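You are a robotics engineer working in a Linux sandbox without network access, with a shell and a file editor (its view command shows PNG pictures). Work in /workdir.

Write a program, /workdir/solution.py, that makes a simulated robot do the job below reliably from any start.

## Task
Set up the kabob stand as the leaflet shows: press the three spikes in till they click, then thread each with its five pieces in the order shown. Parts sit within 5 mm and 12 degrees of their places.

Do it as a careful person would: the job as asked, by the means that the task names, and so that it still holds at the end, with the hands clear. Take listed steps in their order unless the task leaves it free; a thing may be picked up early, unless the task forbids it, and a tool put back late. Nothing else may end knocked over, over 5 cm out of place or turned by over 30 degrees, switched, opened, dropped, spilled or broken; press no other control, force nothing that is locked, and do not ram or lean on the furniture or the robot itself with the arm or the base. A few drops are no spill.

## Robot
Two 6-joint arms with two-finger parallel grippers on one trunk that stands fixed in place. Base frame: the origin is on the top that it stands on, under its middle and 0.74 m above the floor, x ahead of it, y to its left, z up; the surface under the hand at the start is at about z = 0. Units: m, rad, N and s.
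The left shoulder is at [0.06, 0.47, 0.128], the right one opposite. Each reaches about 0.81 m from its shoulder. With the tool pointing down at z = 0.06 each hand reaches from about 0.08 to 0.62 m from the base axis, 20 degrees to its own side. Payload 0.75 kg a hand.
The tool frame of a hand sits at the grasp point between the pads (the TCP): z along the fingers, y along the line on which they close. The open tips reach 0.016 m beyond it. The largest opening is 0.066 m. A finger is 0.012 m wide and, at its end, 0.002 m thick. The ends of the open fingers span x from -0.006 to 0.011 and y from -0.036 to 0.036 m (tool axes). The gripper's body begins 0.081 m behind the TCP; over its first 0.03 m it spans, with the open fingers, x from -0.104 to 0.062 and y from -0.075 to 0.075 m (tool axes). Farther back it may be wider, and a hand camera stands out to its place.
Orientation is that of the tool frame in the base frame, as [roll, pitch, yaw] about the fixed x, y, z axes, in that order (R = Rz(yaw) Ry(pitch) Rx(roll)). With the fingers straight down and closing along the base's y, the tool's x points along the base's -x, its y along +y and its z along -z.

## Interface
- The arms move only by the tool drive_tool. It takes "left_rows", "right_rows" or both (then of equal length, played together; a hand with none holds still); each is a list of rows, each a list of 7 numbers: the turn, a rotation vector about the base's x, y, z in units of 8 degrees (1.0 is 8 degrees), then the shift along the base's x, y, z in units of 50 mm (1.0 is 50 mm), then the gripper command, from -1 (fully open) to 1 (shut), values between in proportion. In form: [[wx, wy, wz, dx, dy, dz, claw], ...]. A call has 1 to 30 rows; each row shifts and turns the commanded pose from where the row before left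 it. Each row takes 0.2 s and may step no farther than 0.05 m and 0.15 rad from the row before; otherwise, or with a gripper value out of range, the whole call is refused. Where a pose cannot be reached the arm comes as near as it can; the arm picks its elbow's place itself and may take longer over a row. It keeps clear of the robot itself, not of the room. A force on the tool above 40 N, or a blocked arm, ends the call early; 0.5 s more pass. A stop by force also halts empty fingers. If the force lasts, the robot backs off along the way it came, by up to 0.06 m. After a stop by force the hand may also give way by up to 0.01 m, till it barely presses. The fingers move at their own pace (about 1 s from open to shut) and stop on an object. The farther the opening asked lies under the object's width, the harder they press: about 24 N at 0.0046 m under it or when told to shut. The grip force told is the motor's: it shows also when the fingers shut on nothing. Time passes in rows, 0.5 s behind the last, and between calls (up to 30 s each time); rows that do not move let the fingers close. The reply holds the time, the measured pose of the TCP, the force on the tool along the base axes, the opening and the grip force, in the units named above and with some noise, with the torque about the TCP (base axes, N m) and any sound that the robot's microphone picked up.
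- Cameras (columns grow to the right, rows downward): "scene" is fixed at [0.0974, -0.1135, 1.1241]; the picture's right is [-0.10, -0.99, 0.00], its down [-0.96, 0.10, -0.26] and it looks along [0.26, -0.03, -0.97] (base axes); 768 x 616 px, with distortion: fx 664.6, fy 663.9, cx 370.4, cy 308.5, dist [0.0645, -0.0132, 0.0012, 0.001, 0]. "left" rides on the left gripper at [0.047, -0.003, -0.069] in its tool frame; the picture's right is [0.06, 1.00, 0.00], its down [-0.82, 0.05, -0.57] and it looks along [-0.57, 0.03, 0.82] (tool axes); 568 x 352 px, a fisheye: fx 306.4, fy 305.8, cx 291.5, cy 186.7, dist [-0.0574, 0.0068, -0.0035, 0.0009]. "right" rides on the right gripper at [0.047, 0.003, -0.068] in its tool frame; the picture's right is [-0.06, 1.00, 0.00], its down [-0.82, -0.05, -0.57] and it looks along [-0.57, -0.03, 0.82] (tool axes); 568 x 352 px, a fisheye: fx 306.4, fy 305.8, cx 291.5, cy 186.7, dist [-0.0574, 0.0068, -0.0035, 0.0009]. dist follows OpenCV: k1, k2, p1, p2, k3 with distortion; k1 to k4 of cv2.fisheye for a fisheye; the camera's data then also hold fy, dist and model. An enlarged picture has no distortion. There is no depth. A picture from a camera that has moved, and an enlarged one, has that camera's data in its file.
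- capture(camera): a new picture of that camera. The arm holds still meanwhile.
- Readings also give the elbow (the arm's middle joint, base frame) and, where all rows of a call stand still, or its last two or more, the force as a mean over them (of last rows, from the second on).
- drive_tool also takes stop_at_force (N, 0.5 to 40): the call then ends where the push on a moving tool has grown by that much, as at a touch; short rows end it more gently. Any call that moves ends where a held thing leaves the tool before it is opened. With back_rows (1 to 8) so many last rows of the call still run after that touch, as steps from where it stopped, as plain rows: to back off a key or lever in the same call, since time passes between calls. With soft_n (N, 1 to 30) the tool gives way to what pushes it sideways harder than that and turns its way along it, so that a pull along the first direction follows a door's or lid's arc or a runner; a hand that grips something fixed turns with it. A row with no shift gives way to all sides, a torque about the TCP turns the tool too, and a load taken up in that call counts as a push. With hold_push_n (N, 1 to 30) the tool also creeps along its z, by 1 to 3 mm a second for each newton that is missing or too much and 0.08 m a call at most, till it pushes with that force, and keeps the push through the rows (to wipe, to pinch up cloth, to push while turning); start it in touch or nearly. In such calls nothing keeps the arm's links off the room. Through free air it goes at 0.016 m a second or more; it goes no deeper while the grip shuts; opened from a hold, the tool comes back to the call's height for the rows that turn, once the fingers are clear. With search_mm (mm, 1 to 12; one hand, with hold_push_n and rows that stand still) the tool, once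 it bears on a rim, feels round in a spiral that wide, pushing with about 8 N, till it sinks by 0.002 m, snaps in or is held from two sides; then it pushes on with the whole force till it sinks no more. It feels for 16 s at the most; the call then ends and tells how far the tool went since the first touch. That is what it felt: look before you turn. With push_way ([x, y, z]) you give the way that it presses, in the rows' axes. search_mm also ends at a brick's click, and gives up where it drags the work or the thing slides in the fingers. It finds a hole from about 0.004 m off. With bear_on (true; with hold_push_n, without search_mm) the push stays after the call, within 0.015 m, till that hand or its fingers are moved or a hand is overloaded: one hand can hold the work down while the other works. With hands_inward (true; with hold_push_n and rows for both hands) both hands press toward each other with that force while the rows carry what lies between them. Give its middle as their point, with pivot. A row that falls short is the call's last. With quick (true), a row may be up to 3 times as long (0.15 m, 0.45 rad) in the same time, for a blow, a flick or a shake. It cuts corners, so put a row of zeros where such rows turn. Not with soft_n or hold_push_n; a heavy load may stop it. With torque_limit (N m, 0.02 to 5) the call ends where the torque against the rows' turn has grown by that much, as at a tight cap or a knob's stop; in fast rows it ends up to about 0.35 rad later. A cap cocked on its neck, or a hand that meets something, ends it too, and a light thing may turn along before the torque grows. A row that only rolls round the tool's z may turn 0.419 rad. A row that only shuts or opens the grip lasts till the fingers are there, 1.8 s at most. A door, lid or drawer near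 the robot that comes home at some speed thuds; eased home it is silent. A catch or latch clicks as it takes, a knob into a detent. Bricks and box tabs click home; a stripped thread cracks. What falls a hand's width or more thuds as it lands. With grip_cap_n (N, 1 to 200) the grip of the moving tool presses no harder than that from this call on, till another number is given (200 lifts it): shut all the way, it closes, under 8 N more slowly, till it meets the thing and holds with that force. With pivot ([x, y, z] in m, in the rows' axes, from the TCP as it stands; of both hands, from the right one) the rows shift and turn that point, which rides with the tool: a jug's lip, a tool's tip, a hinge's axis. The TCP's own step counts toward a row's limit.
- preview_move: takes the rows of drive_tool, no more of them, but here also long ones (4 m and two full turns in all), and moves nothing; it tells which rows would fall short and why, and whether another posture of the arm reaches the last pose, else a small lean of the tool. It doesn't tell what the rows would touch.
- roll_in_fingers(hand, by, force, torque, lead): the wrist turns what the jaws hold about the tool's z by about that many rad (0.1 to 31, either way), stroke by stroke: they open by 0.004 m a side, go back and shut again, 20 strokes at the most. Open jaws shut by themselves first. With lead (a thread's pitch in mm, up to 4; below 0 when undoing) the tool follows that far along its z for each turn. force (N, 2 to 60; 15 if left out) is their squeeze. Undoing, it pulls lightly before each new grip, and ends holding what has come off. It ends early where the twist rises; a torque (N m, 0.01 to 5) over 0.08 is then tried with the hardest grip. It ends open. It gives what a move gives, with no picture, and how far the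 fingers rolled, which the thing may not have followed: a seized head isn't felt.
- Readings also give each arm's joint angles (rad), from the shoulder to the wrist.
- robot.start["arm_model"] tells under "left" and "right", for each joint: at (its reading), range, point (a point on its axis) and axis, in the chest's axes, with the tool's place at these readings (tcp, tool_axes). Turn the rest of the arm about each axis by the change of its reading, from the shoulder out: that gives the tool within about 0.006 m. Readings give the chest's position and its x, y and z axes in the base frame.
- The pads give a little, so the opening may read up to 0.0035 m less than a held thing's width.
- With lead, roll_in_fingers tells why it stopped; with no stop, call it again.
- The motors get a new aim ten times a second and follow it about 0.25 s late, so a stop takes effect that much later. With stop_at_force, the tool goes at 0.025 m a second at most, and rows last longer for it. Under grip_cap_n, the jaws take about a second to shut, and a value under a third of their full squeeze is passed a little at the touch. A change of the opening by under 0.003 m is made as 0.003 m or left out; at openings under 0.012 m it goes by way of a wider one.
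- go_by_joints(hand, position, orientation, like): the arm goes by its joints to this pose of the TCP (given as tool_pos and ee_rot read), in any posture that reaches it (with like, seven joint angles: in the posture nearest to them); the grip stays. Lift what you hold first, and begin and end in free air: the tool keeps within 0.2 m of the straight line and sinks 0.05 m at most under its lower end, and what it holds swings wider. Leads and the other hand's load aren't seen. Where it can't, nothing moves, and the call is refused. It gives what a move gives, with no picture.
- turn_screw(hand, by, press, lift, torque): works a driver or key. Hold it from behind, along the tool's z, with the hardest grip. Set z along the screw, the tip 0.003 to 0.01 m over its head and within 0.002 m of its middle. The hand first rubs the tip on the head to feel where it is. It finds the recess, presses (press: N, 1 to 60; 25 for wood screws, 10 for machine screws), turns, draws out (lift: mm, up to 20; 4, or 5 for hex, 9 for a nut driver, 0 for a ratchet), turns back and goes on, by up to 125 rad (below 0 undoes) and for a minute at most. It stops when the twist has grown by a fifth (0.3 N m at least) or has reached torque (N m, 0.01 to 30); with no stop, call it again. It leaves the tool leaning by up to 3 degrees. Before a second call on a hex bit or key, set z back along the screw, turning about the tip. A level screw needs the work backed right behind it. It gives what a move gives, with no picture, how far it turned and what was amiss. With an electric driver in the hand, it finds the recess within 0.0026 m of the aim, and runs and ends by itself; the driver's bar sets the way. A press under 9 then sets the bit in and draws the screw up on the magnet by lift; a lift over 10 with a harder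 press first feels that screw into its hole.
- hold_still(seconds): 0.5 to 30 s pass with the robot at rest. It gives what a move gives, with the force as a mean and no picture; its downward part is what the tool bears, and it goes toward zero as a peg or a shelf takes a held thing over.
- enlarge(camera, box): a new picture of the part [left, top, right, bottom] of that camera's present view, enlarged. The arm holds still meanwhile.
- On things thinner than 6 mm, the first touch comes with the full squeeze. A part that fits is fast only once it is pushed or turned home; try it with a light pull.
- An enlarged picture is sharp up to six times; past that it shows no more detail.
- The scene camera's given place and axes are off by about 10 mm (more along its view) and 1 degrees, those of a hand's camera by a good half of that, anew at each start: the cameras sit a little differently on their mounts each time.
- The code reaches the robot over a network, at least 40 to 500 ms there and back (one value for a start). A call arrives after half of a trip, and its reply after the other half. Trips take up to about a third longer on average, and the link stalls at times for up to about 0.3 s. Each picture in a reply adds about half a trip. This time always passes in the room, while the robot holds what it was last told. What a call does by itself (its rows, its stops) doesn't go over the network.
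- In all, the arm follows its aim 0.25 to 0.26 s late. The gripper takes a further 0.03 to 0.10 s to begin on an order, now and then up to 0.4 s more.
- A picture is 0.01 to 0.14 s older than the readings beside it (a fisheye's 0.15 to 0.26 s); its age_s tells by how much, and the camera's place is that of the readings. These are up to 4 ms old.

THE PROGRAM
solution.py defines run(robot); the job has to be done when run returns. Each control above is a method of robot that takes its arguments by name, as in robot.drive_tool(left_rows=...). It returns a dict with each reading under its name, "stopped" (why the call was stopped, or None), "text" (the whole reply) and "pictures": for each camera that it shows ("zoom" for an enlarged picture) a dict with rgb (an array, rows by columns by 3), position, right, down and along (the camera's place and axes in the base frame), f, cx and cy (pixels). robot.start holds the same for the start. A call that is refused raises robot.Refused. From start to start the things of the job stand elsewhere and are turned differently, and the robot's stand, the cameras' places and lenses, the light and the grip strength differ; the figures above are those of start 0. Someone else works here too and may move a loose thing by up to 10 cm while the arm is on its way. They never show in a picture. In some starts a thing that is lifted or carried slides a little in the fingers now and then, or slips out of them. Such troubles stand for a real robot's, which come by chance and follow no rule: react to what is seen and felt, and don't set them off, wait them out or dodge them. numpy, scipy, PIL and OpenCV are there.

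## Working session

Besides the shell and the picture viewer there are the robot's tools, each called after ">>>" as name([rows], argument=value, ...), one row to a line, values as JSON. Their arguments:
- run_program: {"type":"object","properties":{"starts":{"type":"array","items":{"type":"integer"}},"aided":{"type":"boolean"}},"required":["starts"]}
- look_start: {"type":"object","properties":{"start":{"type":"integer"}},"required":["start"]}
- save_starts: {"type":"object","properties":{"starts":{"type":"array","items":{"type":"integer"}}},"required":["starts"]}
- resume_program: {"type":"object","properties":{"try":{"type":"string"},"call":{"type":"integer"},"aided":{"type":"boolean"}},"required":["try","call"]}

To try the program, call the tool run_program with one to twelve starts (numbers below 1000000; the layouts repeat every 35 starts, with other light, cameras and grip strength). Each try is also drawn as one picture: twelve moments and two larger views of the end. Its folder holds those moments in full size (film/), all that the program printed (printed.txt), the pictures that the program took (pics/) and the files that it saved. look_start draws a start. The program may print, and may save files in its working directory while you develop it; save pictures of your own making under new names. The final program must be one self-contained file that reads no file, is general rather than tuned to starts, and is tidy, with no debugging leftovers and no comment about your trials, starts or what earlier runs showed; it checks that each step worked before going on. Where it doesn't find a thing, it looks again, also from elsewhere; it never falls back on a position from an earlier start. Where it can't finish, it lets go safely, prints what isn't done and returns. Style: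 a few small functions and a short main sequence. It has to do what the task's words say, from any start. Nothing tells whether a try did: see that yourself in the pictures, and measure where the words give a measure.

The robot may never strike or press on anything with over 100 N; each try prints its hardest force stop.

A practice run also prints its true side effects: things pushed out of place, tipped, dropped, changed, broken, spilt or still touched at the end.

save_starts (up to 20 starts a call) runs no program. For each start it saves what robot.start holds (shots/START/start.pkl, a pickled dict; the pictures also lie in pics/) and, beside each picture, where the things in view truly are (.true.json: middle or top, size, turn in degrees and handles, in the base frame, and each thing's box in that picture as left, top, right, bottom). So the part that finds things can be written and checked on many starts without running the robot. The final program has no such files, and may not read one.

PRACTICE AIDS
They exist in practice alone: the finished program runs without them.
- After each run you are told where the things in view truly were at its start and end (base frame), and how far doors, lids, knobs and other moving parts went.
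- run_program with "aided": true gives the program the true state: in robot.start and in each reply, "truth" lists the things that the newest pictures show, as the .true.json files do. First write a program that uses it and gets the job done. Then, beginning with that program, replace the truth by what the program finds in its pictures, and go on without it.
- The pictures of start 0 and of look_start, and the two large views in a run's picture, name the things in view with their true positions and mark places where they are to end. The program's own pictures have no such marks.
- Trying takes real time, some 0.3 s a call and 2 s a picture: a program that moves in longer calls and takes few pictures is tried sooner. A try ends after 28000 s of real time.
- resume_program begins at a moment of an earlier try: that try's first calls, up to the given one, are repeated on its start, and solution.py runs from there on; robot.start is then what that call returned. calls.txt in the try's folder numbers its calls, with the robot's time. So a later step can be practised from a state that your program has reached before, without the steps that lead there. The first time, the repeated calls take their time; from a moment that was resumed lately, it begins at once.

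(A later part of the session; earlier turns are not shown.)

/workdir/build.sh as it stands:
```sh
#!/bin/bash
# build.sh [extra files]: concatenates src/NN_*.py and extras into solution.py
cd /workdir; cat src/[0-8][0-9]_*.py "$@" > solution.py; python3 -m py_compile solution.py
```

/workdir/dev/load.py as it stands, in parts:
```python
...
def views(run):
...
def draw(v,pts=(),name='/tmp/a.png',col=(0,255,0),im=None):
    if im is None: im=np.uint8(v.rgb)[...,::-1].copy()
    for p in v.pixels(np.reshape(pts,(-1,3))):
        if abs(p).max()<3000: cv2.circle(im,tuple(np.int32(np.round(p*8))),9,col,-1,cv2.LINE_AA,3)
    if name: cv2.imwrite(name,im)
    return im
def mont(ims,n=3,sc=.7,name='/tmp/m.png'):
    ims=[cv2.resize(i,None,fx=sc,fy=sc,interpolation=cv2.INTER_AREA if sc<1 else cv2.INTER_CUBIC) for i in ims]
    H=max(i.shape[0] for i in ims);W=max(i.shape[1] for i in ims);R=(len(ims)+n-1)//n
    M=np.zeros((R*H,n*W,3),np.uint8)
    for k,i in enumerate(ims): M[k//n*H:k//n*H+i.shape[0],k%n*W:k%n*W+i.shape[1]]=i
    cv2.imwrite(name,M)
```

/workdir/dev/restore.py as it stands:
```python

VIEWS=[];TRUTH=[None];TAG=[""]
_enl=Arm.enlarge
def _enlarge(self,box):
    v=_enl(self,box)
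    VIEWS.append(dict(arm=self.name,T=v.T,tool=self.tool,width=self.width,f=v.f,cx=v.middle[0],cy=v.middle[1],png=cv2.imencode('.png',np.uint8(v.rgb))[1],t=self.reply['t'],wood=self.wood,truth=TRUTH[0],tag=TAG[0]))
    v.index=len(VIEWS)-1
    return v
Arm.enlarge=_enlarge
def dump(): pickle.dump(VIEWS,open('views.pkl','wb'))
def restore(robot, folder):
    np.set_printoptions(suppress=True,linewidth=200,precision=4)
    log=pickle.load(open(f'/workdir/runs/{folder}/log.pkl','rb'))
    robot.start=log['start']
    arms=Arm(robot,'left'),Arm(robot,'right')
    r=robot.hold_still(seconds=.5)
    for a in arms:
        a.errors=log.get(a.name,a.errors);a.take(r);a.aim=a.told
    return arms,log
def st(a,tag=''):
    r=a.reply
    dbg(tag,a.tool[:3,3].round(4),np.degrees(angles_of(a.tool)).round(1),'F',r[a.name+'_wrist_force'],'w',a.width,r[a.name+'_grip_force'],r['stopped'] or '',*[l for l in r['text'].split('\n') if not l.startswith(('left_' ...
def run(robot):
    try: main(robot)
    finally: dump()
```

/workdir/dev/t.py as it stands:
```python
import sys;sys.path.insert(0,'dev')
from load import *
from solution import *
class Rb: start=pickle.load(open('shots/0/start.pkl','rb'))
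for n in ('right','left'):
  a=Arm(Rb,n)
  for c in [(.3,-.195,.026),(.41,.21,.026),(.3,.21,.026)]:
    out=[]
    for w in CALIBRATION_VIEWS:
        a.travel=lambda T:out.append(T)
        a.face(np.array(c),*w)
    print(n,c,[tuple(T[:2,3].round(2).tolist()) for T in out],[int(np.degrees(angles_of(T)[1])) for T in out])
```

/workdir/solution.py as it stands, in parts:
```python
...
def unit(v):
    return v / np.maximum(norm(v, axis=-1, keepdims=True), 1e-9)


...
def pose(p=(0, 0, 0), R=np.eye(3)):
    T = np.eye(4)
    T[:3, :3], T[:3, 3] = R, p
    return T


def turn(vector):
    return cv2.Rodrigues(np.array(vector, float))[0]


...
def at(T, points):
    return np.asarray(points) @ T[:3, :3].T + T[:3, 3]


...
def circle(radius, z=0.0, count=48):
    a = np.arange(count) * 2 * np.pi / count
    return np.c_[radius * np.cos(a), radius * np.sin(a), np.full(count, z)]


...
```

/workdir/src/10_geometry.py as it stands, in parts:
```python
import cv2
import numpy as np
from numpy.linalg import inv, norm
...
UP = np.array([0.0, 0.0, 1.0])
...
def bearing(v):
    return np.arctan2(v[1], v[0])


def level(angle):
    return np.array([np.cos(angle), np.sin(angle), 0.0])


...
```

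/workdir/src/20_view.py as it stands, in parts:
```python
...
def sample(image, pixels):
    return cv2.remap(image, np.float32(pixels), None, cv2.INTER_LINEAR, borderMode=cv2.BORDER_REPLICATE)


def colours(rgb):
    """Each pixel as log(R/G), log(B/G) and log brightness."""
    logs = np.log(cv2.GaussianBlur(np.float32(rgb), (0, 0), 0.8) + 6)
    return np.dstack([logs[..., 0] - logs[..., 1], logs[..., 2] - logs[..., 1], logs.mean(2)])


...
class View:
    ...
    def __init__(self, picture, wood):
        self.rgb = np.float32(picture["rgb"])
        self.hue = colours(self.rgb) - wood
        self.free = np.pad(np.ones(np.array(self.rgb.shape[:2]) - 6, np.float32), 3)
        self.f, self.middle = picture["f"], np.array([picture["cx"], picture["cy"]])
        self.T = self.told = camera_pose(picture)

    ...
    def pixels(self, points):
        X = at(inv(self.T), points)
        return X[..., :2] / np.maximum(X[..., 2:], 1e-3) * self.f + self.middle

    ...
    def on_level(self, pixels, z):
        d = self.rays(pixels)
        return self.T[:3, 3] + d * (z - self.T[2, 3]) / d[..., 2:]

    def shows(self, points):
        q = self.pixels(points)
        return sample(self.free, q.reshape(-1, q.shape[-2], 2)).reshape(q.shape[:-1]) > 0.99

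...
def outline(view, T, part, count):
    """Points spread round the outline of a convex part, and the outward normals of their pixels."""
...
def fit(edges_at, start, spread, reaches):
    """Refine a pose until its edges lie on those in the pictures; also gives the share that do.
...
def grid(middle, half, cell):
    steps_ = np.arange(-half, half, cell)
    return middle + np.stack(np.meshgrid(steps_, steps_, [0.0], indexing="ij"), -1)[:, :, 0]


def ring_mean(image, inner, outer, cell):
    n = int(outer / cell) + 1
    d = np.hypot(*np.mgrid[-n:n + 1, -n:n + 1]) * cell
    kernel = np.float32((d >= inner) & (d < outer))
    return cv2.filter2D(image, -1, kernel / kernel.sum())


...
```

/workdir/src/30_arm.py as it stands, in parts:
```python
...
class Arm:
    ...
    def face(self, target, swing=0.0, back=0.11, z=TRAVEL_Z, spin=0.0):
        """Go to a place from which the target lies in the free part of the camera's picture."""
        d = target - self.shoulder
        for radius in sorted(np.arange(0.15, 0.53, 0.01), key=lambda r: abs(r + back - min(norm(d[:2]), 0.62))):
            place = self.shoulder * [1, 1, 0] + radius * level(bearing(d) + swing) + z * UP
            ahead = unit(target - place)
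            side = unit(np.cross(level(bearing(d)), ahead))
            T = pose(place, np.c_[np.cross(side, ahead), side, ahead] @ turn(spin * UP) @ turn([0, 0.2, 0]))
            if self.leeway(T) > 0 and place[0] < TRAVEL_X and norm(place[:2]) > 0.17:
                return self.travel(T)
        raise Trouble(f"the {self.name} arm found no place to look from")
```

>>> run_program(starts=[5], aided=true)

```text
start 5: the program ran to its end; ended at 162 s after 108 calls; force stops 0; side effects: none; picture: runs/016_start5/film.png
truly, at the start (base frame, m): iron drip pan middle [0.314, -0.066, 0.013], turned -92.0 degrees; zucchini wheel middle [0.438, -0.313, 0.014], turned -97.0 degrees; beef meatball middle [0.398, 0.107, 0.016], turned 75.0 degrees; red onion wheel middle [0.149, -0.114, 0.009], turned 50.0 degrees; paneer cube middle [0.537, 0.245, 0.013], turned 61.0 degrees; yellow tomato middle [0.444, -0.54, 0.015], turned -176.0 degrees; red onion wheel middle [0.34, -0.385, 0.013], turned -88.0 degrees; paneer cube middle [0.206, 0.196, 0.025], turned 60.0 degrees; yellow tomato middle [0.608, -0.414, 0.015], turned 148.0 degrees; zucchini wheel middle [0.441, -0.151, 0.01], turned -82.0 degrees; beef meatball middle [0.37, 0.245, 0.028], turned -88.0 degrees; zucchini wheel middle [0.257, -0.35, 0.014], turned -72.0 degrees; beef meatball middle [0.129, 0.338, 0.017], turned 29.0 degrees; red onion wheel middle [0.286, -0.456, 0.013], turned -50.0 degrees; paneer cube middle [0.338, 0.314, 0.025], turned 91.0 degrees; yellow tomato middle [0.182, -0.236, 0.015], turned 96.0 degrees
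truly, at the end (base frame, m): iron drip pan middle [0.314, -0.066, 0.013], turned -92.0 degrees; zucchini wheel middle [0.438, -0.313, 0.014], turned -97.0 degrees; beef meatball middle [0.398, 0.107, 0.016], turned 75.0 degrees; red onion wheel middle [0.149, -0.114, 0.009], turned 50.0 degrees; paneer cube middle [0.537, 0.245, 0.013], turned 61.0 degrees; yellow tomato middle [0.444, -0.54, 0.015], turned -176.0 degrees; red onion wheel middle [0.34, -0.385, 0.013], turned -88.0 degrees; paneer cube middle [0.206, 0.196, 0.025], turned 60.0 degrees; yellow tomato middle [0.608, -0.414, 0.015], turned 148.0 degrees; zucchini wheel middle [0.441, -0.151, 0.01], turned -82.0 degrees; beef meatball middle [0.37, 0.245, 0.028], turned -88.0 degrees; zucchini wheel middle [0.257, -0.35, 0.014], turned -72.0 degrees; beef meatball middle [0.129, 0.338, 0.017], turned 29.0 degrees; red onion wheel middle [0.286, -0.456, 0.013], turned -50.0 degrees; paneer cube middle [0.338, 0.314, 0.025], turned 91.0 degrees; yellow tomato middle [0.182, -0.236, 0.015], turned 96.0 degrees
right 23 [-0.1  0.4 -0.4 -1.7  1.8 -0.9] [ 3.4  4.4 -1.5] [-0.5 -0.1  0.3] miss [0.16 0.34 0.7 ] [0.28 0.05 0.11 0.16] [ 0.3142 -0.0683  1.5235]
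left 24 [ 1.3  0.4 -0.  -2.  -2.6 -0.2] [ 5.8  3.7 -9.1] [-0.3  0.2  0.1] miss [0.22 0.44 0.79] [0.05 0.18 0.06 0.09] [ 0.3151 -0.0687  1.521 ]
```

```bash
cd /workdir && python3 - <<'E'
s=open('src/30_arm.py').read()
s=s.replace('''        for radius in sorted(np.arange(0.15, 0.53, 0.01), key=lambda r: abs(r + back - min(norm(d[:2]), 0.62))):
            place = self.shoulder * [1, 1, 0] + radius * level(bearing(d) + swing) + z * UP
''','''        wish = np.array([min(norm(d[:2]), 0.62) - back, 0.5 * swing])
        places = product(np.arange(0.15, 0.53, 0.01), np.arange(-0.4, 0.41, 0.05))
        for radius, aside in sorted(places, key=lambda p: norm([p[0], 0.5 * p[1]] - wish)):
            place = self.shoulder * [1, 1, 0] + radius * level(bearing(d) + aside) + z * UP
''')
open('src/30_arm.py','w').write(s)
s=open('src/10_geometry.py').read()
s=s.replace('import cv2\n','from itertools import product\n\nimport cv2\n')
open('src/10_geometry.py','w').write(s)
E
./build.sh dev/restore.py dev/exp2.py; python3 dev/t.py
```

```text
right (0.3, -0.195, 0.026) [(0.24, -0.28), (0.19, -0.21), (0.15, -0.23), (0.21, -0.33), (0.21, -0.37), (0.27, -0.31), (0.3, -0.19), (0.3, -0.19)] [11, 15, 0, 16, 11, 15, -12, -12]
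right (0.41, 0.21, 0.026) [(0.28, -0.04), (0.18, 0.04), (0.15, -0.09), (0.24, -0.12), (0.33, -0.17), (0.39, -0.06), (0.3, -0.01), (0.3, -0.01)] [37, 41, 22, 37, 17, 39, 23, 26]
right (0.3, 0.21, 0.026) [(0.22, -0.02), (0.18, 0.04), (0.15, -0.08), (0.19, -0.09), (0.28, -0.14), (0.33, -0.02), (0.23, 0.02), (0.23, 0.02)] [33, 28, 26, 34, 15, 35, 19, 22]
left (0.3, -0.195, 0.026) [(0.22, 0.02), (0.35, 0.04), (0.3, 0.15), (0.2, 0.09), (0.16, 0.08), (0.19, -0.03), (0.24, -0.02), (0.24, -0.02)] [31, 36, 15, 33, 22, 26, 17, 20]
left (0.41, 0.21, 0.026) [(0.3, 0.29), (0.37, 0.34), (0.27, 0.4), (0.27, 0.34), (0.24, 0.24), (0.29, 0.22), (0.41, 0.21), (0.41, 0.21)] [17, 20, 15, 26, 3, 18, -10, -12]
left (0.3, 0.21, 0.026) [(0.24, 0.29), (0.27, 0.33), (0.21, 0.38), (0.22, 0.35), (0.17, 0.24), (0.21, 0.22), (0.3, 0.21), (0.3, 0.21)] [11, 18, 13, 24, -3, 11, -10, -10]
```

>>> run_program(starts=[29,34,11,21,3], aided=true)

```text
start 29: the program ran to its end; ended at 155 s after 108 calls; force stops 0; side effects: none; picture: runs/017_start29/film.png
truly, at the start (base frame, m): iron drip pan middle [0.376, -0.168, 0.013], turned -90.0 degrees; zucchini wheel middle [0.488, -0.413, 0.014], turned -97.0 degrees; beef meatball middle [0.219, 0.164, 0.028], turned -47.0 degrees; red onion wheel middle [0.314, -0.464, 0.013], turned 95.0 degrees; paneer cube middle [0.244, 0.024, 0.025], turned -124.0 degrees; yellow tomato middle [0.161, -0.313, 0.015], turned -138.0 degrees; red onion wheel middle [0.39, -0.485, 0.013], turned -88.0 degrees; paneer cube middle [0.337, -0.02, 0.015], turned 166.0 degrees; yellow tomato middle [0.439, -0.648, 0.015], turned 26.0 degrees; zucchini wheel middle [0.597, -0.399, 0.01], turned 104.0 degrees; beef meatball middle [0.379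, 0.114, 0.028], turned -94.0 degrees; zucchini wheel middle [0.707, -0.429, 0.01], turned 161.0 degrees; beef meatball middle [0.492, 0.308, 0.016], turned 70.0 degrees; red onion wheel middle [0.475, -0.558, 0.013], turned -162.0 degrees; paneer cube middle [0.274, -0.152, 0.013], turned 100.0 degrees; yellow tomato middle [0.509, -0.618, 0.015], turned -88.0 degrees
truly, at the end (base frame, m): iron drip pan middle [0.376, -0.168, 0.013], turned -90.0 degrees; zucchini wheel middle [0.488, -0.413, 0.014], turned -97.0 degrees; beef meatball middle [0.219, 0.164, 0.028], turned -47.0 degrees; red onion wheel middle [0.314, -0.464, 0.013], turned 95.0 degrees; paneer cube middle [0.244, 0.024, 0.025], turned -124.0 degrees; yellow tomato middle [0.161, -0.313, 0.015], turned -138.0 degrees; red onion wheel middle [0.39, -0.485, 0.013], turned -88.0 degrees; paneer cube middle [0.337, -0.02, 0.015], turned 166.0 degrees; yellow tomato middle [0.439, -0.648, 0.015], turned 26.0 degrees; zucchini wheel middle [0.597, -0.399, 0.01], turned 104.0 degrees; beef meatball middle [0.379, 0.114, 0.028], turned -94.0 degrees; zucchini wheel middle [0.707, -0.429, 0.01], turned 161.0 degrees; beef meatball middle [0.492, 0.308, 0.016], turned 70.0 degrees; red onion wheel middle [0.475, -0.558, 0.013], turned -162.0 degrees; paneer cube middle [0.274, -0.152, 0.013], turned 100.0 degrees; yellow tomato middle [0.509, -0.618, 0.015], turned -88.0 degrees
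right 21 [ 0.4  0.2 -0.6 -0.3  2.1 -1.6] [2.6 0.5 5.7] [0.3 0.1 0.1] miss [0.15 0.3  0.68] [0.05 0.03 0.02 0.03] [ 0.3722 -0.1669  1.582 ]
left 18 [ 0.7  0.7 -0.6 -0.1 -0.9  0.6] [ 3.9 -0.6  0.4] [ 0.5 -0.2 -0.3] miss [0.23 0.38 0.6 ] [0.21 0.17 0.03 0.1 ] [ 0.3738 -0.1718  1.5799]

start 34: the program ran to its end; ended at 173 s after 113 calls; force stops 0; side effects: none; picture: runs/017_start34/film.png
truly, at the start (base frame, m): iron drip pan middle [0.373, -0.159, 0.013], turned -91.0 degrees; zucchini wheel middle [0.488, -0.413, 0.014], turned -97.0 degrees; beef meatball middle [0.225, 0.018, 0.016], turned 65.0 degrees; red onion wheel middle [0.222, -0.325, 0.009], turned -66.0 degrees; paneer cube middle [0.395, 0.247, 0.019], turned 164.0 degrees; yellow tomato middle [0.462, -0.338, 0.015], turned 74.0 degrees; red onion wheel middle [0.39, -0.485, 0.013], turned -88.0 degrees; paneer cube middle [0.212, 0.187, 0.015], turned 164.0 degrees; yellow tomato middle [0.427, -0.396, 0.019], turned -105.0 degrees; zucchini wheel middle [0.283, -0.41, 0.014], turned 117.0 degrees; beef meatball middle [0.416, 0.116, 0.028], turned -87.0 degrees; zucchini wheel middle [0.587, -0.556, 0.01], turned -121.0 degrees; beef meatball middle [0.336, 0.287, 0.016], turned 3.0 degrees; red onion wheel middle [0.372, -0.654, 0.009], turned 131.0 degrees; paneer cube middle [0.247, -0.218, 0.013], turned -108.0 degrees; yellow tomato middle [0.334, -0.555, 0.019], turned 4.0 degrees
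truly, at the end (base frame, m): iron drip pan middle [0.373, -0.159, 0.013], turned -91.0 degrees; zucchini wheel middle [0.488, -0.413, 0.014], turned -97.0 degrees; beef meatball middle [0.225, 0.018, 0.016], turned 65.0 degrees; red onion wheel middle [0.222, -0.325, 0.009], turned -66.0 degrees; paneer cube middle [0.395, 0.247, 0.019], turned 164.0 degrees; yellow tomato middle [0.462, -0.338, 0.015], turned 74.0 degrees; red onion wheel middle [0.39, -0.485, 0.013], turned -88.0 degrees; paneer cube middle [0.212, 0.187, 0.015], turned 164.0 degrees; yellow tomato middle [0.427, -0.396, 0.019], turned -105.0 degrees; zucchini wheel middle [0.283, -0.41, 0.014], turned 117.0 degrees; beef meatball middle [0.416, 0.116, 0.028], turned -87.0 degrees; zucchini wheel middle [0.587, -0.556, 0.01], turned -121.0 degrees; beef meatball middle [0.336, 0.287, 0.016], turned 3.0 degrees; paneer cube middle [0.247, -0.218, 0.013], turned -108.0 degrees; yellow tomato middle [0.334, -0.555, 0.019], turned 4.0 degrees; steel spike middle [0.5, 0.187, 0.1], turned -89.0 degrees
right 24 [-0.3 -0.5  0.2  3.  -1.9 -2.8] [ 2.8  2.6 12. ] [ 0.3 -0.2  0.1] miss [0.14 0.34 0.8 ] [0.14 0.11 0.13 0.36] [ 0.376  -0.1533  1.5659]
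left 23 [ 0.5  0.2  0.4 -4.3  1.  -1.6] [-2.7  0.   7.5] [ 0.  -0.9 -0.4] miss [0.12 0.25 0.63] [0.02 0.04 0.16 0.06] [ 0.3757 -0.1521  1.5654]

start 11: the program ran to its end; ended at 173 s after 120 calls; force stops 0; side effects: none; picture: runs/017_start11/film.png
truly, at the start (base frame, m): iron drip pan middle [0.341, -0.115, 0.013], turned -91.0 degrees; zucchini wheel middle [0.488, -0.363, 0.014], turned -97.0 degrees; beef meatball middle [0.584, 0.277, 0.016], turned 114.0 degrees; red onion wheel middle [0.284, -0.368, 0.013], turned -124.0 degrees; paneer cube middle [0.444, 0.322, 0.02], turned -142.0 degrees; yellow tomato middle [0.277, -0.434, 0.019], turned 25.0 degrees; red onion wheel middle [0.39, -0.435, 0.013], turned -88.0 degrees; paneer cube middle [0.343, 0.365, 0.013], turned -38.0 degrees; yellow tomato middle [0.558, -0.562, 0.015], turned -114.0 degrees; zucchini wheel middle [0.47, -0.252, 0.01], turned -14.0 degrees; beef meatball middle [0.412, 0.198, 0.028], turned -90.0 degrees; zucchini wheel middle [0.165, -0.197, 0.01], turned -73.0 degrees; beef meatball middle [0.344, 0.24, 0.028], turned -157.0 degrees; red onion wheel middle [0.265, -0.607, 0.009], turned 109.0 degrees; paneer cube middle [0.23, -0.195, 0.013], turned 42.0 degrees; yellow tomato middle [0.178, -0.295, 0.015], turned -158.0 degrees
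truly, at the end (base frame, m): iron drip pan middle [0.341, -0.115, 0.013], turned -91.0 degrees; zucchini wheel middle [0.488, -0.363, 0.014], turned -97.0 degrees; beef meatball middle [0.584, 0.277, 0.016], turned 114.0 degrees; red onion wheel middle [0.284, -0.368, 0.013], turned -124.0 degrees; paneer cube middle [0.444, 0.322, 0.02], turned -142.0 degrees; yellow tomato middle [0.277, -0.434, 0.019], turned 25.0 degrees; red onion wheel middle [0.39, -0.435, 0.013], turned -88.0 degrees; paneer cube middle [0.343, 0.365, 0.013], turned -38.0 degrees; yellow tomato middle [0.558, -0.562, 0.015], turned -114.0 degrees; zucchini wheel middle [0.47, -0.252, 0.01], turned -14.0 degrees; beef meatball middle [0.412, 0.198, 0.028], turned -90.0 degrees; zucchini wheel middle [0.165, -0.197, 0.01], turned -73.0 degrees; beef meatball middle [0.344, 0.24, 0.028], turned -157.0 degrees; red onion wheel middle [0.265, -0.607, 0.009], turned 109.0 degrees; paneer cube middle [0.23, -0.195, 0.013], turned 42.0 degrees; yellow tomato middle [0.178, -0.295, 0.015], turned -158.0 degrees
right 16 [-0.  -0.4 -0.2  1.5  1.  -1. ] [-2.4  2.6  1.7] [0.4 0.1 0.3] miss [ 0.3   0.58 78.17] [0.06 0.15 0.08 0.29] [ 0.3377 -0.109   1.5658]
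left 24 [ 0.1 -0.1 -0.2 -0.4 -0.  -0.8] [ 0.2  2.1 -1. ] [ 0.9 -0.7 -0.8] miss [0.13 0.25 0.53] [0.35 0.15 0.03 0.01] [ 0.3437 -0.1141  1.5594]

start 21: the program ran to its end; ended at 187 s after 115 calls; force stops 0; side effects: none; picture: runs/017_start21/film.png
truly, at the start (base frame, m): iron drip pan middle [0.398, 0.144, 0.013], turned -92.0 degrees; zucchini wheel middle [0.488, -0.063, 0.014], turned -97.0 degrees; beef meatball middle [0.588, 0.582, 0.016], turned 156.0 degrees; red onion wheel middle [0.255, 0.039, 0.009], turned 58.0 degrees; paneer cube middle [0.494, 0.336, 0.013], turned 14.0 degrees; yellow tomato middle [0.417, -0.305, 0.015], turned 32.0 degrees; red onion wheel middle [0.39, -0.135, 0.013], turned -88.0 degrees; paneer cube middle [0.479, 0.666, 0.013], turned -74.0 degrees; yellow tomato middle [0.134, -0.237, 0.015], turned 32.0 degrees; zucchini wheel middle [0.428, -0.045, 0.014], turned -101.0 degrees; beef meatball middle [0.42, 0.495, 0.028], turned -88.0 degrees; zucchini wheel middle [0.287, -0.226, 0.014], turned 128.0 degrees; beef meatball middle [0.257, 0.597, 0.028], turned -128.0 degrees; red onion wheel middle [0.671, -0.128, 0.009], turned 54.0 degrees; paneer cube middle [0.289, 0.658, 0.013], turned 118.0 degrees; yellow tomato middle [0.491, -0.121, 0.019], turned 75.0 degrees
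truly, at the end (base frame, m): iron drip pan middle [0.398, 0.144, 0.013], turned -92.0 degrees; zucchini wheel middle [0.488, -0.063, 0.014], turned -97.0 degrees; beef meatball middle [0.588, 0.582, 0.016], turned 156.0 degrees; red onion wheel middle [0.255, 0.039, 0.009], turned 58.0 degrees; paneer cube middle [0.494, 0.336, 0.013], turned 14.0 degrees; yellow tomato middle [0.417, -0.305, 0.015], turned 32.0 degrees; red onion wheel middle [0.39, -0.135, 0.013], turned -88.0 degrees; paneer cube middle [0.479, 0.666, 0.013], turned -74.0 degrees; yellow tomato middle [0.134, -0.237, 0.015], turned 32.0 degrees; zucchini wheel middle [0.428, -0.045, 0.014], turned -101.0 degrees; beef meatball middle [0.42, 0.495, 0.028], turned -88.0 degrees; zucchini wheel middle [0.287, -0.226, 0.014], turned 128.0 degrees; beef meatball middle [0.257, 0.597, 0.028], turned -128.0 degrees; red onion wheel middle [0.671, -0.128, 0.009], turned 54.0 degrees; paneer cube middle [0.289, 0.658, 0.013], turned 118.0 degrees; yellow tomato middle [0.491, -0.121, 0.019], turned 75.0 degrees
left 24 [ 0.  -0.  -0.1  1.4 -1.1 -0.2] [-1.1  5.5 -3.5] [ 0.7 -0.1 -0.2] miss [0.21 0.35 0.76] [0.09 0.31 0.36 0.19] [0.3997 0.1402 1.5322]
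right 24 [ 0.8 -0.  -0.2 -3.1 -0.8  2.9] [ 3.9  3.1 -6.7] [ 0.4 -0.   0.1] miss [0.18 0.45 0.69] [0.04 0.17 0.15 0.26] [0.4024 0.1414 1.5382]

start 3: the program ran to its end; ended at 153 s after 112 calls; force stops 0; side effects: none; picture: runs/017_start3/film.png
truly, at the start (base frame, m): iron drip pan middle [0.403, -0.149, 0.013], turned -88.0 degrees; zucchini wheel middle [0.488, -0.363, 0.014], turned -97.0 degrees; beef meatball middle [0.282, 0.301, 0.028], turned -44.0 degrees; red onion wheel middle [0.263, -0.274, 0.009], turned 87.0 degrees; paneer cube middle [0.197, 0.079, 0.018], turned 117.0 degrees; yellow tomato middle [0.144, -0.336, 0.015], turned -78.0 degrees; red onion wheel middle [0.39, -0.435, 0.013], turned -88.0 degrees; paneer cube middle [0.391, 0.358, 0.013], turned 53.0 degrees; yellow tomato middle [0.308, -0.525, 0.019], turned 32.0 degrees; zucchini wheel middle [0.226, -0.494, 0.01], turned -23.0 degrees; beef meatball middle [0.397, 0.18, 0.028], turned -93.0 degrees; zucchini wheel middle [0.636, -0.445, 0.01], turned -150.0 degrees; beef meatball middle [0.235, 0.203, 0.028], turned -179.0 degrees; red onion wheel middle [0.329, -0.404, 0.013], turned 105.0 degrees; paneer cube middle [0.266, -0.034, 0.013], turned -51.0 degrees; yellow tomato middle [0.473, -0.49, 0.019], turned -81.0 degrees
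truly, at the end (base frame, m): iron drip pan middle [0.403, -0.149, 0.013], turned -88.0 degrees; zucchini wheel middle [0.488, -0.363, 0.014], turned -97.0 degrees; beef meatball middle [0.282, 0.301, 0.028], turned -44.0 degrees; red onion wheel middle [0.263, -0.274, 0.009], turned 87.0 degrees; paneer cube middle [0.197, 0.079, 0.018], turned 117.0 degrees; yellow tomato middle [0.144, -0.336, 0.015], turned -78.0 degrees; red onion wheel middle [0.39, -0.435, 0.013], turned -88.0 degrees; paneer cube middle [0.391, 0.358, 0.013], turned 53.0 degrees; yellow tomato middle [0.308, -0.525, 0.019], turned 32.0 degrees; zucchini wheel middle [0.226, -0.494, 0.01], turned -23.0 degrees; beef meatball middle [0.397, 0.18, 0.028], turned -93.0 degrees; zucchini wheel middle [0.636, -0.445, 0.01], turned -150.0 degrees; beef meatball middle [0.235, 0.203, 0.028], turned -179.0 degrees; red onion wheel middle [0.329, -0.404, 0.013], turned 105.0 degrees; paneer cube middle [0.266, -0.034, 0.013], turned -51.0 degrees; yellow tomato middle [0.473, -0.49, 0.019], turned -81.0 degrees
right 18 [ 0.3 -0.1  0.2 -2.6 -0.5  1. ] [-3.8 -0.4  0.2] [ 0.  -0.9 -0.1] miss [0.16 0.26 0.4 ] [0.01 0.05 0.02 0.16] [ 0.4059 -0.1544  1.5931]
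left 14 [ 0.3 -0.   0.1 -1.7 -0.6 -0.6] [-3.7  6.9  5.9] [ 1.4  0.1 -0.2] miss [0.11 0.32 0.53] [0.05 0.09 0.04 0.04] [ 0.4051 -0.15    1.593 ]
```

```bash
cd /workdir && cat > dev/t.py <<'E'
import sys;sys.path.insert(0,'dev')
from load import *
V=[v for v in views('017_start34') if v.extra['tag']=='survey']
print(V[0].f)
mont([draw(v) for v in V],6,.42)
E
python3 dev/t.py; cat > dev/t2.py <<'E'
import sys;sys.path.insert(0,'dev')
from load import *
ims=[]
for r in ['016_start5','017_start29','017_start34','017_start11','017_start21','017_start3']:
  for v in views(r):
    if v.extra['tag'][0]=='near':
        im=draw(v);cv2.putText(im,f"{r[9:]}/{len(ims)} t{v.extra['tag'][1]['tilt']}",(5,50),0,1.8,(255,255,0),3);ims.append(im)
print(len(ims))
mont(ims,10,.25,'/tmp/m2.png')
E
python3 dev/t2.py
```

```text
262.3
48
```

View /tmp/m.png

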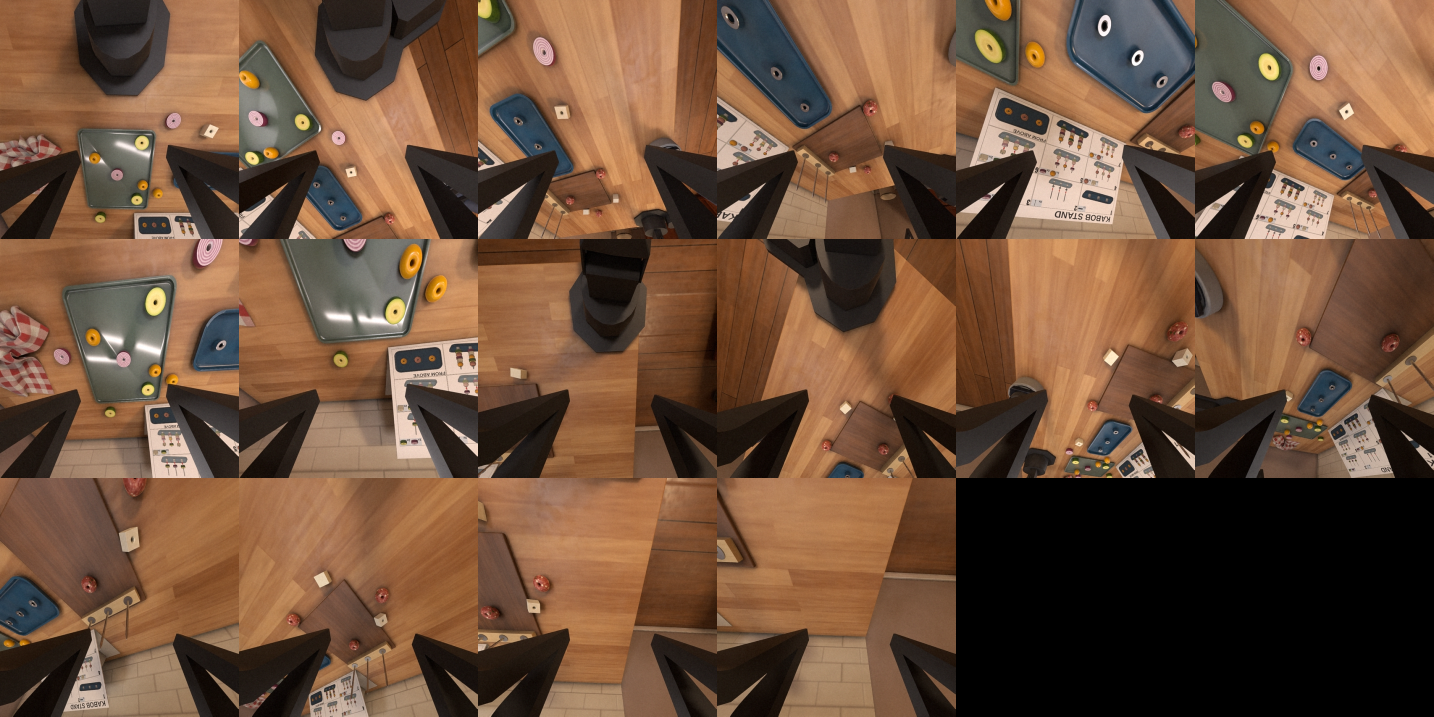

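View /tmp/m2.png

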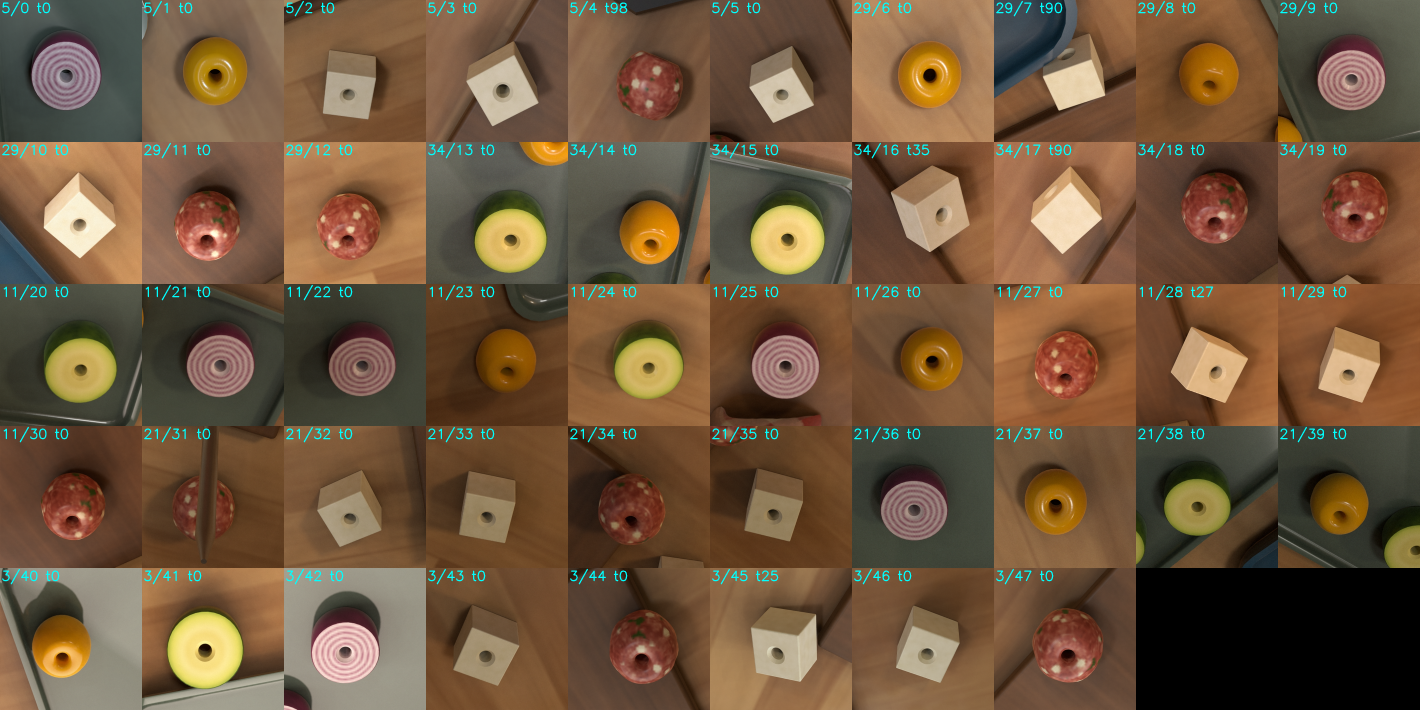

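```bash
cd /workdir && cat > src/26_pieces.py <<'E'


def wheel(radius, height):
    return np.r_[circle(radius, height / 2), circle(radius, -height / 2)]


def ball(radius, height):
    return np.concatenate([circle(np.sqrt(radius ** 2 - z ** 2), z, 32) for z in np.linspace(-0.5, 0.5, 11) * height])


def block(*size):
    return np.array(list(product((-0.5, 0.5), repeat=3))) * size


BODY = {"zucchini": wheel(0.021, 0.02), "onion": wheel(0.02, 0.017), "meatball": ball(0.019, 0.032),
        "tomato": ball(0.0175, 0.029), "paneer": block(0.029, 0.029, 0.025)}
BALLS = ("meatball", "tomato")
# per kind: typical colours (see colours()) relative to the worktop, each with its spread
TINTS = {"zucchini": [(-0.24, -0.2, 0.3, 0.09, 0.17, 0.55), (-0.45, -0.35, -0.8, 0.12, 0.2, 0.6)],
         "onion": [(-0.1, 0.43, 0.3, 0.09, 0.08, 0.5), (0.4, 0.6, -0.8, 0.25, 0.15, 0.6)],
         "meatball": [(0.28, 0.19, -0.25, 0.13, 0.11, 0.5)],
         "tomato": [(0.05, -0.9, -0.2, 0.13, 0.35, 0.7)],
         "paneer": [(-0.22, 0.23, 0.5, 0.06, 0.08, 0.4), (-0.14, 0.12, 0.25, 0.045, 0.05, 0.3)]}


def half_height(kind):
    return BODY[kind][:, 2].max()


def likeness(hue, kind):
    hue = np.maximum(hue, np.float32([-9, -0.9, -9]))
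    return np.max([np.exp(-0.35 * (((hue - t[:3]) / t[3:]) ** 2).sum(-1)) for t in np.float32(TINTS[kind])], 0)


def blobs(view, kind, middle, half):
    """Places on the table where a patch of a piece's size has its colour."""
    cell = 0.0025
    points = grid(np.r_[middle[:2], 0.017], half, cell)
    seen = np.float32(view.shows(points) & (unit(view.T[:3, 3] - points)[..., 2] > 0.55))
    like = likeness(sample(view.hue, view.pixels(points)), kind) * seen
    inner, outer = (ring_mean(like, *ring, cell) / np.maximum(ring_mean(seen, *ring, cell), 0.7)
                    for ring in ((0, 0.016), (0.028, 0.036)))
    score = inner - outer
    peaks = (score == cv2.dilate(score, np.ones((15, 15)))) & (score > 0.15) & (ring_mean(seen, 0, 0.022, cell) > 0.7)
    return points[peaks][np.argsort(-score[peaks])[:6]]


def piece_edges(view, kind, T):
    """A piece's outline, the outlines of its flat faces that the camera sees, and the rim of its hole."""
    body, eye = BODY[kind], at(inv(T), view.T[:3, 3])
    parts = [(body, 60)]
    for axis in {"paneer": (0, 1, 2), "zucchini": (2,), "onion": (2,)}.get(kind, ()):
        end = body[:, axis].max() * np.sign(eye[axis])
        if abs(unit(eye - np.eye(3)[axis] * end)[axis]) > 0.2 and abs(eye[axis]) > abs(end):
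            parts.append((body[np.isclose(body[:, axis], end)], 24))
    return [(view, view.edgy, 0.1, *outline(view, T, *part)) for part in parts]


def hole_darkness(views, kind, T):
    """How much darker than their rims the ends of the hole show, averaged over the views that face one."""
    total, weight = 0.0, 0.15
    for view in views:
        eye = unit(at(inv(T), view.T[:3, 3]))
        z = np.sign(eye[2]) * (half_height(kind) - 0.001 * (kind in BALLS))
        rings = at(T, np.array([circle(r, z, 16) for r in (0.001, 0.0025, 0.0075)]))
        if abs(eye[2]) > 0.3 and view.shows(rings).mean() > 0.8:
            light = sample(view.hue[..., 2], view.pixels(rings))
            total += abs(eye[2]) * np.clip(np.percentile(light[2], 30) - light[:2].mean(), -0.2, 1.2)
            weight += abs(eye[2])
    return total / weight


def spread_axes(count):
    """Poses whose z axes are spread evenly over the upper half of a sphere."""
    k = np.arange(count)
    return [turn(level(2.4 * i) * np.arccos(1 - i / count)) for i in k]


def fit_piece(views, kind, start, spread=(0.01, 0.01, 0.01, 0.3, 0.3, 0.3), reaches=(0.006, 0.003, 0.0015, 0.001)):
    """A piece's pose near a first guess, and how well that agrees with the pictures (about 0 to 1)."""
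    T, share = fit(lambda T: [e for view in views for e in piece_edges(view, kind, T)], start, spread, reaches)
    inside = np.array([views[0].pixels(at(T, BODY[kind][::len(BODY[kind]) // 8] * s)) for s in (0.4, 0.6, 0.8)])
    tint = likeness(sample(views[0].hue, inside), kind).mean()
    return T, share * min(tint / 0.25, 1)
E
python3 - <<'E'
s=open('src/20_view.py').read()
s=s.replace('''        self.free = np.pad''','''        self.edgy = np.maximum(self.hue, np.float32([-9, -0.7, -9])) * np.float32([1, 1, 0.4])
        self.free = np.pad''')
open('src/20_view.py','w').write(s)
E
./build.sh; cat > dev/eval1.py <<'E'
import sys;sys.path.insert(0,'dev')
from load import *
from solution import *
import time
np.set_printoptions(suppress=True,precision=1,linewidth=200)
RUNS=['016_start5','017_start29','017_start34','017_start11','017_start21','017_start3']
kindof=lambda n:[k for k in BODY if k in n][0]
if __name__=='__main__':
 for r in RUNS:
  log=pickle.load(open(f'runs/{r}/log.pkl','rb'));tr=[t for t in log['seen'].values() if 'drip' not in t['name'] and 'spike' not in t['name']]
  V=[v for v in views(r) if v.extra['tag']=='survey'];t0=time.time()
  found=[];n=0
  for v in V:
    mid=v.on_level([284,284],0)
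    for kind in BODY:
      for p in blobs(v,kind,mid,.3):
        n+=1
        T,sc=max((fit_piece([v],kind,pose(p,turn(UP*a)),[.01,.01,.006,.15,.15,.3]) for a in ((0,.5,1) if kind=='paneer' else (0,))),key=lambda f:f[1])
        found.append((sc,kind,T[:3,3],hole_darkness([v],kind,T)))
  found.sort(key=lambda f:-f[0]);keep=[]
  for f in found:
    if all(norm(f[2][:2]-g[2][:2])>.025 or f[1]!=g[1] for g in keep): keep.append(f)
  print(r,len(tr),n,round(time.time()-t0,1))
  for kind in BODY:
    s=''
    for f in keep:
      if f[1]!=kind or f[0]<.3: continue
      e=min((f[2]-t['centre'] for t in tr if kind in t['name']),key=norm)
      s+=f" {f[0]:.2f}/{f[3]:.1f}"+(f"({norm(e[:2])*1000:.0f},{e[2]*1000:.0f})" if norm(e)<.025 else f"[FALSE {f[2][0]:.2f},{f[2][1]:.2f}]")
    print('  ',kind,s)
E
python3 dev/eval1.py
```

```text
016_start5 15 165 7.5
   zucchini  1.00/0.7(3,7) 1.00/0.6(5,2) 0.79/0.6(2,3)
   onion  0.94/1.0(4,2) 0.93/0.4(4,2) 0.88/0.8(5,5)
   meatball  0.76/0.6(5,-2) 0.73/-0.2(8,-1) 0.70/1.0(9,-10) 0.40/0.2[FALSE 0.38,0.26]
   tomato  1.00/1.0(1,-2) 1.00/0.5(6,2) 0.83/0.5(9,3)
   paneer  0.96/0.7(4,3) 0.94/0.5(6,-1) 0.87/0.5(6,2) 0.52/-0.2[FALSE 0.46,0.34] 0.52/-0.2[FALSE 0.53,-0.27] 0.45/-0.0[FALSE 0.53,0.12] 0.44/-0.0[FALSE 0.46,0.27] 0.43/-0.0[FALSE 0.47,0.23] 0.41/-0.0[FALSE 0.47,0.19] 0.35/-0.0[FALSE 0.52,0.00] 0.35/-0.1[FALSE 0.63,-0.16] 0.33/-0.1[FALSE 0.35,-0.73] 0.32/-0.0[FALSE 0.60,-0.23] 0.32/-0.0[FALSE 0.53,-0.13] 0.32/-0.0[FALSE 0.56,-0.12] 0.32/-0.2[FALSE 0.28,-0.70] 0.31/-0.2[FALSE 0.46,0.14] 0.30/0.0[FALSE 0.65,-0.27]
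017_start29 15 143 6.8
   zucchini  0.96/0.7(4,3) 0.75/0.2(4,3) 0.74/0.2(4,3)
   onion  0.94/0.4(2,0) 0.94/1.0(3,3) 0.92/0.4(3,2)
   meatball  0.69/1.0(7,-1) 0.65/1.0(13,-11) 0.57/1.0(14,-10) 0.51/0.1(17,-11)
   tomato  1.00/1.0(5,-1) 0.92/0.4(4,2) 0.80/0.4(2,0)
   paneer  0.92/1.0(5,4) 0.89/0.9(5,1) 0.86/0.0(12,2) 0.53/-0.0[FALSE 0.48,0.18] 0.44/-0.0[FALSE 0.47,0.05] 0.41/-0.0[FALSE 0.47,0.09] 0.38/-0.0[FALSE 0.57,0.06] 0.37/-0.0[FALSE 0.46,0.13] 0.36/-0.2[FALSE 0.55,-0.32] 0.31/-0.1[FALSE 0.56,-0.19] 0.31/0.0[FALSE 0.63,-0.34] 0.31/-0.2[FALSE 0.45,0.03] 0.31/-0.2[FALSE 0.39,-0.75]
017_start34 15 161 7.5
   zucchini  1.00/1.0(8,7) 1.00/1.0(12,1) 0.70/0.3(11,6)
   onion  1.00/0.7(7,6) 0.88/0.3(9,2) 0.65/0.3(12,6) 0.34/-0.1[FALSE 0.72,0.01] 0.32/-0.1[FALSE 0.35,-0.75]
   meatball  0.68/1.0(7,0) 0.68/1.0(5,-0) 0.62/1.0(4,-11)
   tomato  1.00/0.8(9,-1) 0.92/0.9(10,-4) 0.83/0.6(10,0)
   paneer  0.97/0.8(4,3) 0.84/0.0(11,-5) 0.83/0.0(5,3) 0.60/-0.1[FALSE 0.50,0.21] 0.51/-0.1[FALSE 0.57,-0.40] 0.48/0.0[FALSE 0.70,-0.30] 0.43/-0.0[FALSE 0.51,0.15] 0.40/0.0[FALSE 0.43,-0.80] 0.38/-0.0[FALSE 0.51,0.08] 0.37/-0.2[FALSE 0.42,0.58] 0.34/-0.0[FALSE 0.52,0.02] 0.34/-0.1[FALSE 0.67,-0.36] 0.33/-0.2[FALSE 0.67,-0.29] 0.33/-0.2[FALSE 0.51,0.05] 0.32/-0.0[FALSE 0.58,-0.26] 0.32/-0.1[FALSE 0.32,-0.68] 0.32/0.0[FALSE 0.85,-0.32] 0.31/-0.2[FALSE 0.62,-0.20]
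017_start11 15 165 7.5
   zucchini  0.99/0.9(4,13) 0.74/0.6(5,3) 0.73/0.6(6,10)
   onion  1.00/0.8(3,5) 0.95/0.5(5,3) 0.79/0.3(6,9) 0.32/-0.0[FALSE 0.30,-0.68]
   meatball  0.83/0.7(8,0) 0.67/1.0(5,-9) 0.50/1.0(9,-12) 0.47/0.0(21,-11)
   tomato  0.97/1.0(3,-5) 0.90/0.8(4,2) 0.78/0.4(7,6)
   paneer  0.98/0.7(3,7) 0.88/0.6(6,9) 0.80/1.0(8,-5) 0.49/-0.0[FALSE 0.68,-0.28] 0.42/-0.0[FALSE 0.58,0.07] 0.36/0.1[FALSE 0.51,0.20] 0.36/-0.1[FALSE 0.57,-0.18] 0.35/-0.0[FALSE 0.55,-0.24] 0.34/-0.2[FALSE 0.62,-0.11] 0.33/0.0[FALSE 0.56,-0.10] 0.33/-0.2[FALSE 0.45,0.62] 0.33/-0.2[FALSE 0.50,0.09] 0.32/-0.0[FALSE 0.57,-0.04] 0.32/-0.0[FALSE 0.53,0.62] 0.31/-0.1[FALSE 0.50,0.12]
017_start21 15 154 6.8
   zucchini  0.89/1.0(5,7) 0.74/0.8(5,2) 0.69/0.7(5,1)
   onion  0.71/0.1(4,2) 0.70/0.5(1,5) 0.62/0.0(7,8)
   meatball  0.61/0.8(8,-11) 0.58/0.5(12,-11) 0.56/0.6(7,-1) 0.40/-0.0[FALSE 0.47,-0.49]
   tomato  1.00/1.0(4,0) 0.88/0.8(3,3) 0.77/0.7(5,-0) 0.39/-0.0[FALSE 0.29,-0.22]
   paneer  0.97/0.8(5,4) 0.96/0.6(7,4) 0.93/0.5(7,3) 0.44/-0.2[FALSE 0.47,-0.47] 0.44/-0.2[FALSE 0.43,-0.41] 0.44/-0.2[FALSE 0.40,-0.42] 0.41/-0.2[FALSE 0.57,-0.05] 0.41/-0.1[FALSE 0.43,-0.46] 0.38/-0.2[FALSE 0.57,0.19] 0.36/-0.0[FALSE 0.57,0.33] 0.35/-0.2[FALSE 0.49,-0.42] 0.35/-0.1[FALSE 0.52,0.42] 0.34/0.2[FALSE 0.29,-0.40] 0.32/-0.2[FALSE 0.35,-0.51] 0.31/-0.2[FALSE 0.56,0.15] 0.31/-0.1[FALSE 0.39,-0.50] 0.30/-0.1[FALSE 0.66,0.09]
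017_start3 15 176 8.1
   zucchini  0.86/1.0(4,12) 0.80/0.9(6,2) 0.77/0.1(7,4) 0.37/-0.1[FALSE 0.49,0.25] 0.31/-0.0[FALSE 0.48,0.08] 0.31/0.6[FALSE 0.39,0.36] 0.31/-0.1[FALSE 0.19,0.08]
   onion  1.00/1.0(5,5) 0.99/0.6(5,1) 0.89/0.6(5,2)
   meatball  0.72/1.0(4,-9) 0.63/0.6(14,-12) 0.62/1.0(2,-11)
   tomato  0.92/1.0(3,0) 0.78/0.7(6,-2) 0.78/1.0(5,-1)
   paneer  0.98/0.8(4,4) 0.93/0.4(2,2) 0.89/0.4(2,-0) 0.46/-0.0[FALSE 0.30,-0.65] 0.41/-0.0[FALSE 0.58,0.11] 0.39/-0.0[FALSE 0.58,-0.02] 0.36/-0.2[FALSE 0.63,-0.08] 0.36/-0.0[FALSE 0.48,0.13] 0.35/-0.1[FALSE 0.57,0.06] 0.32/-0.2[FALSE 0.58,-0.29] 0.32/-0.1[FALSE 0.67,-0.20] 0.31/-0.0[FALSE 0.63,-0.13] 0.31/0.0[FALSE 0.71,0.06] 0.30/0.0[FALSE 0.46,0.62]
```

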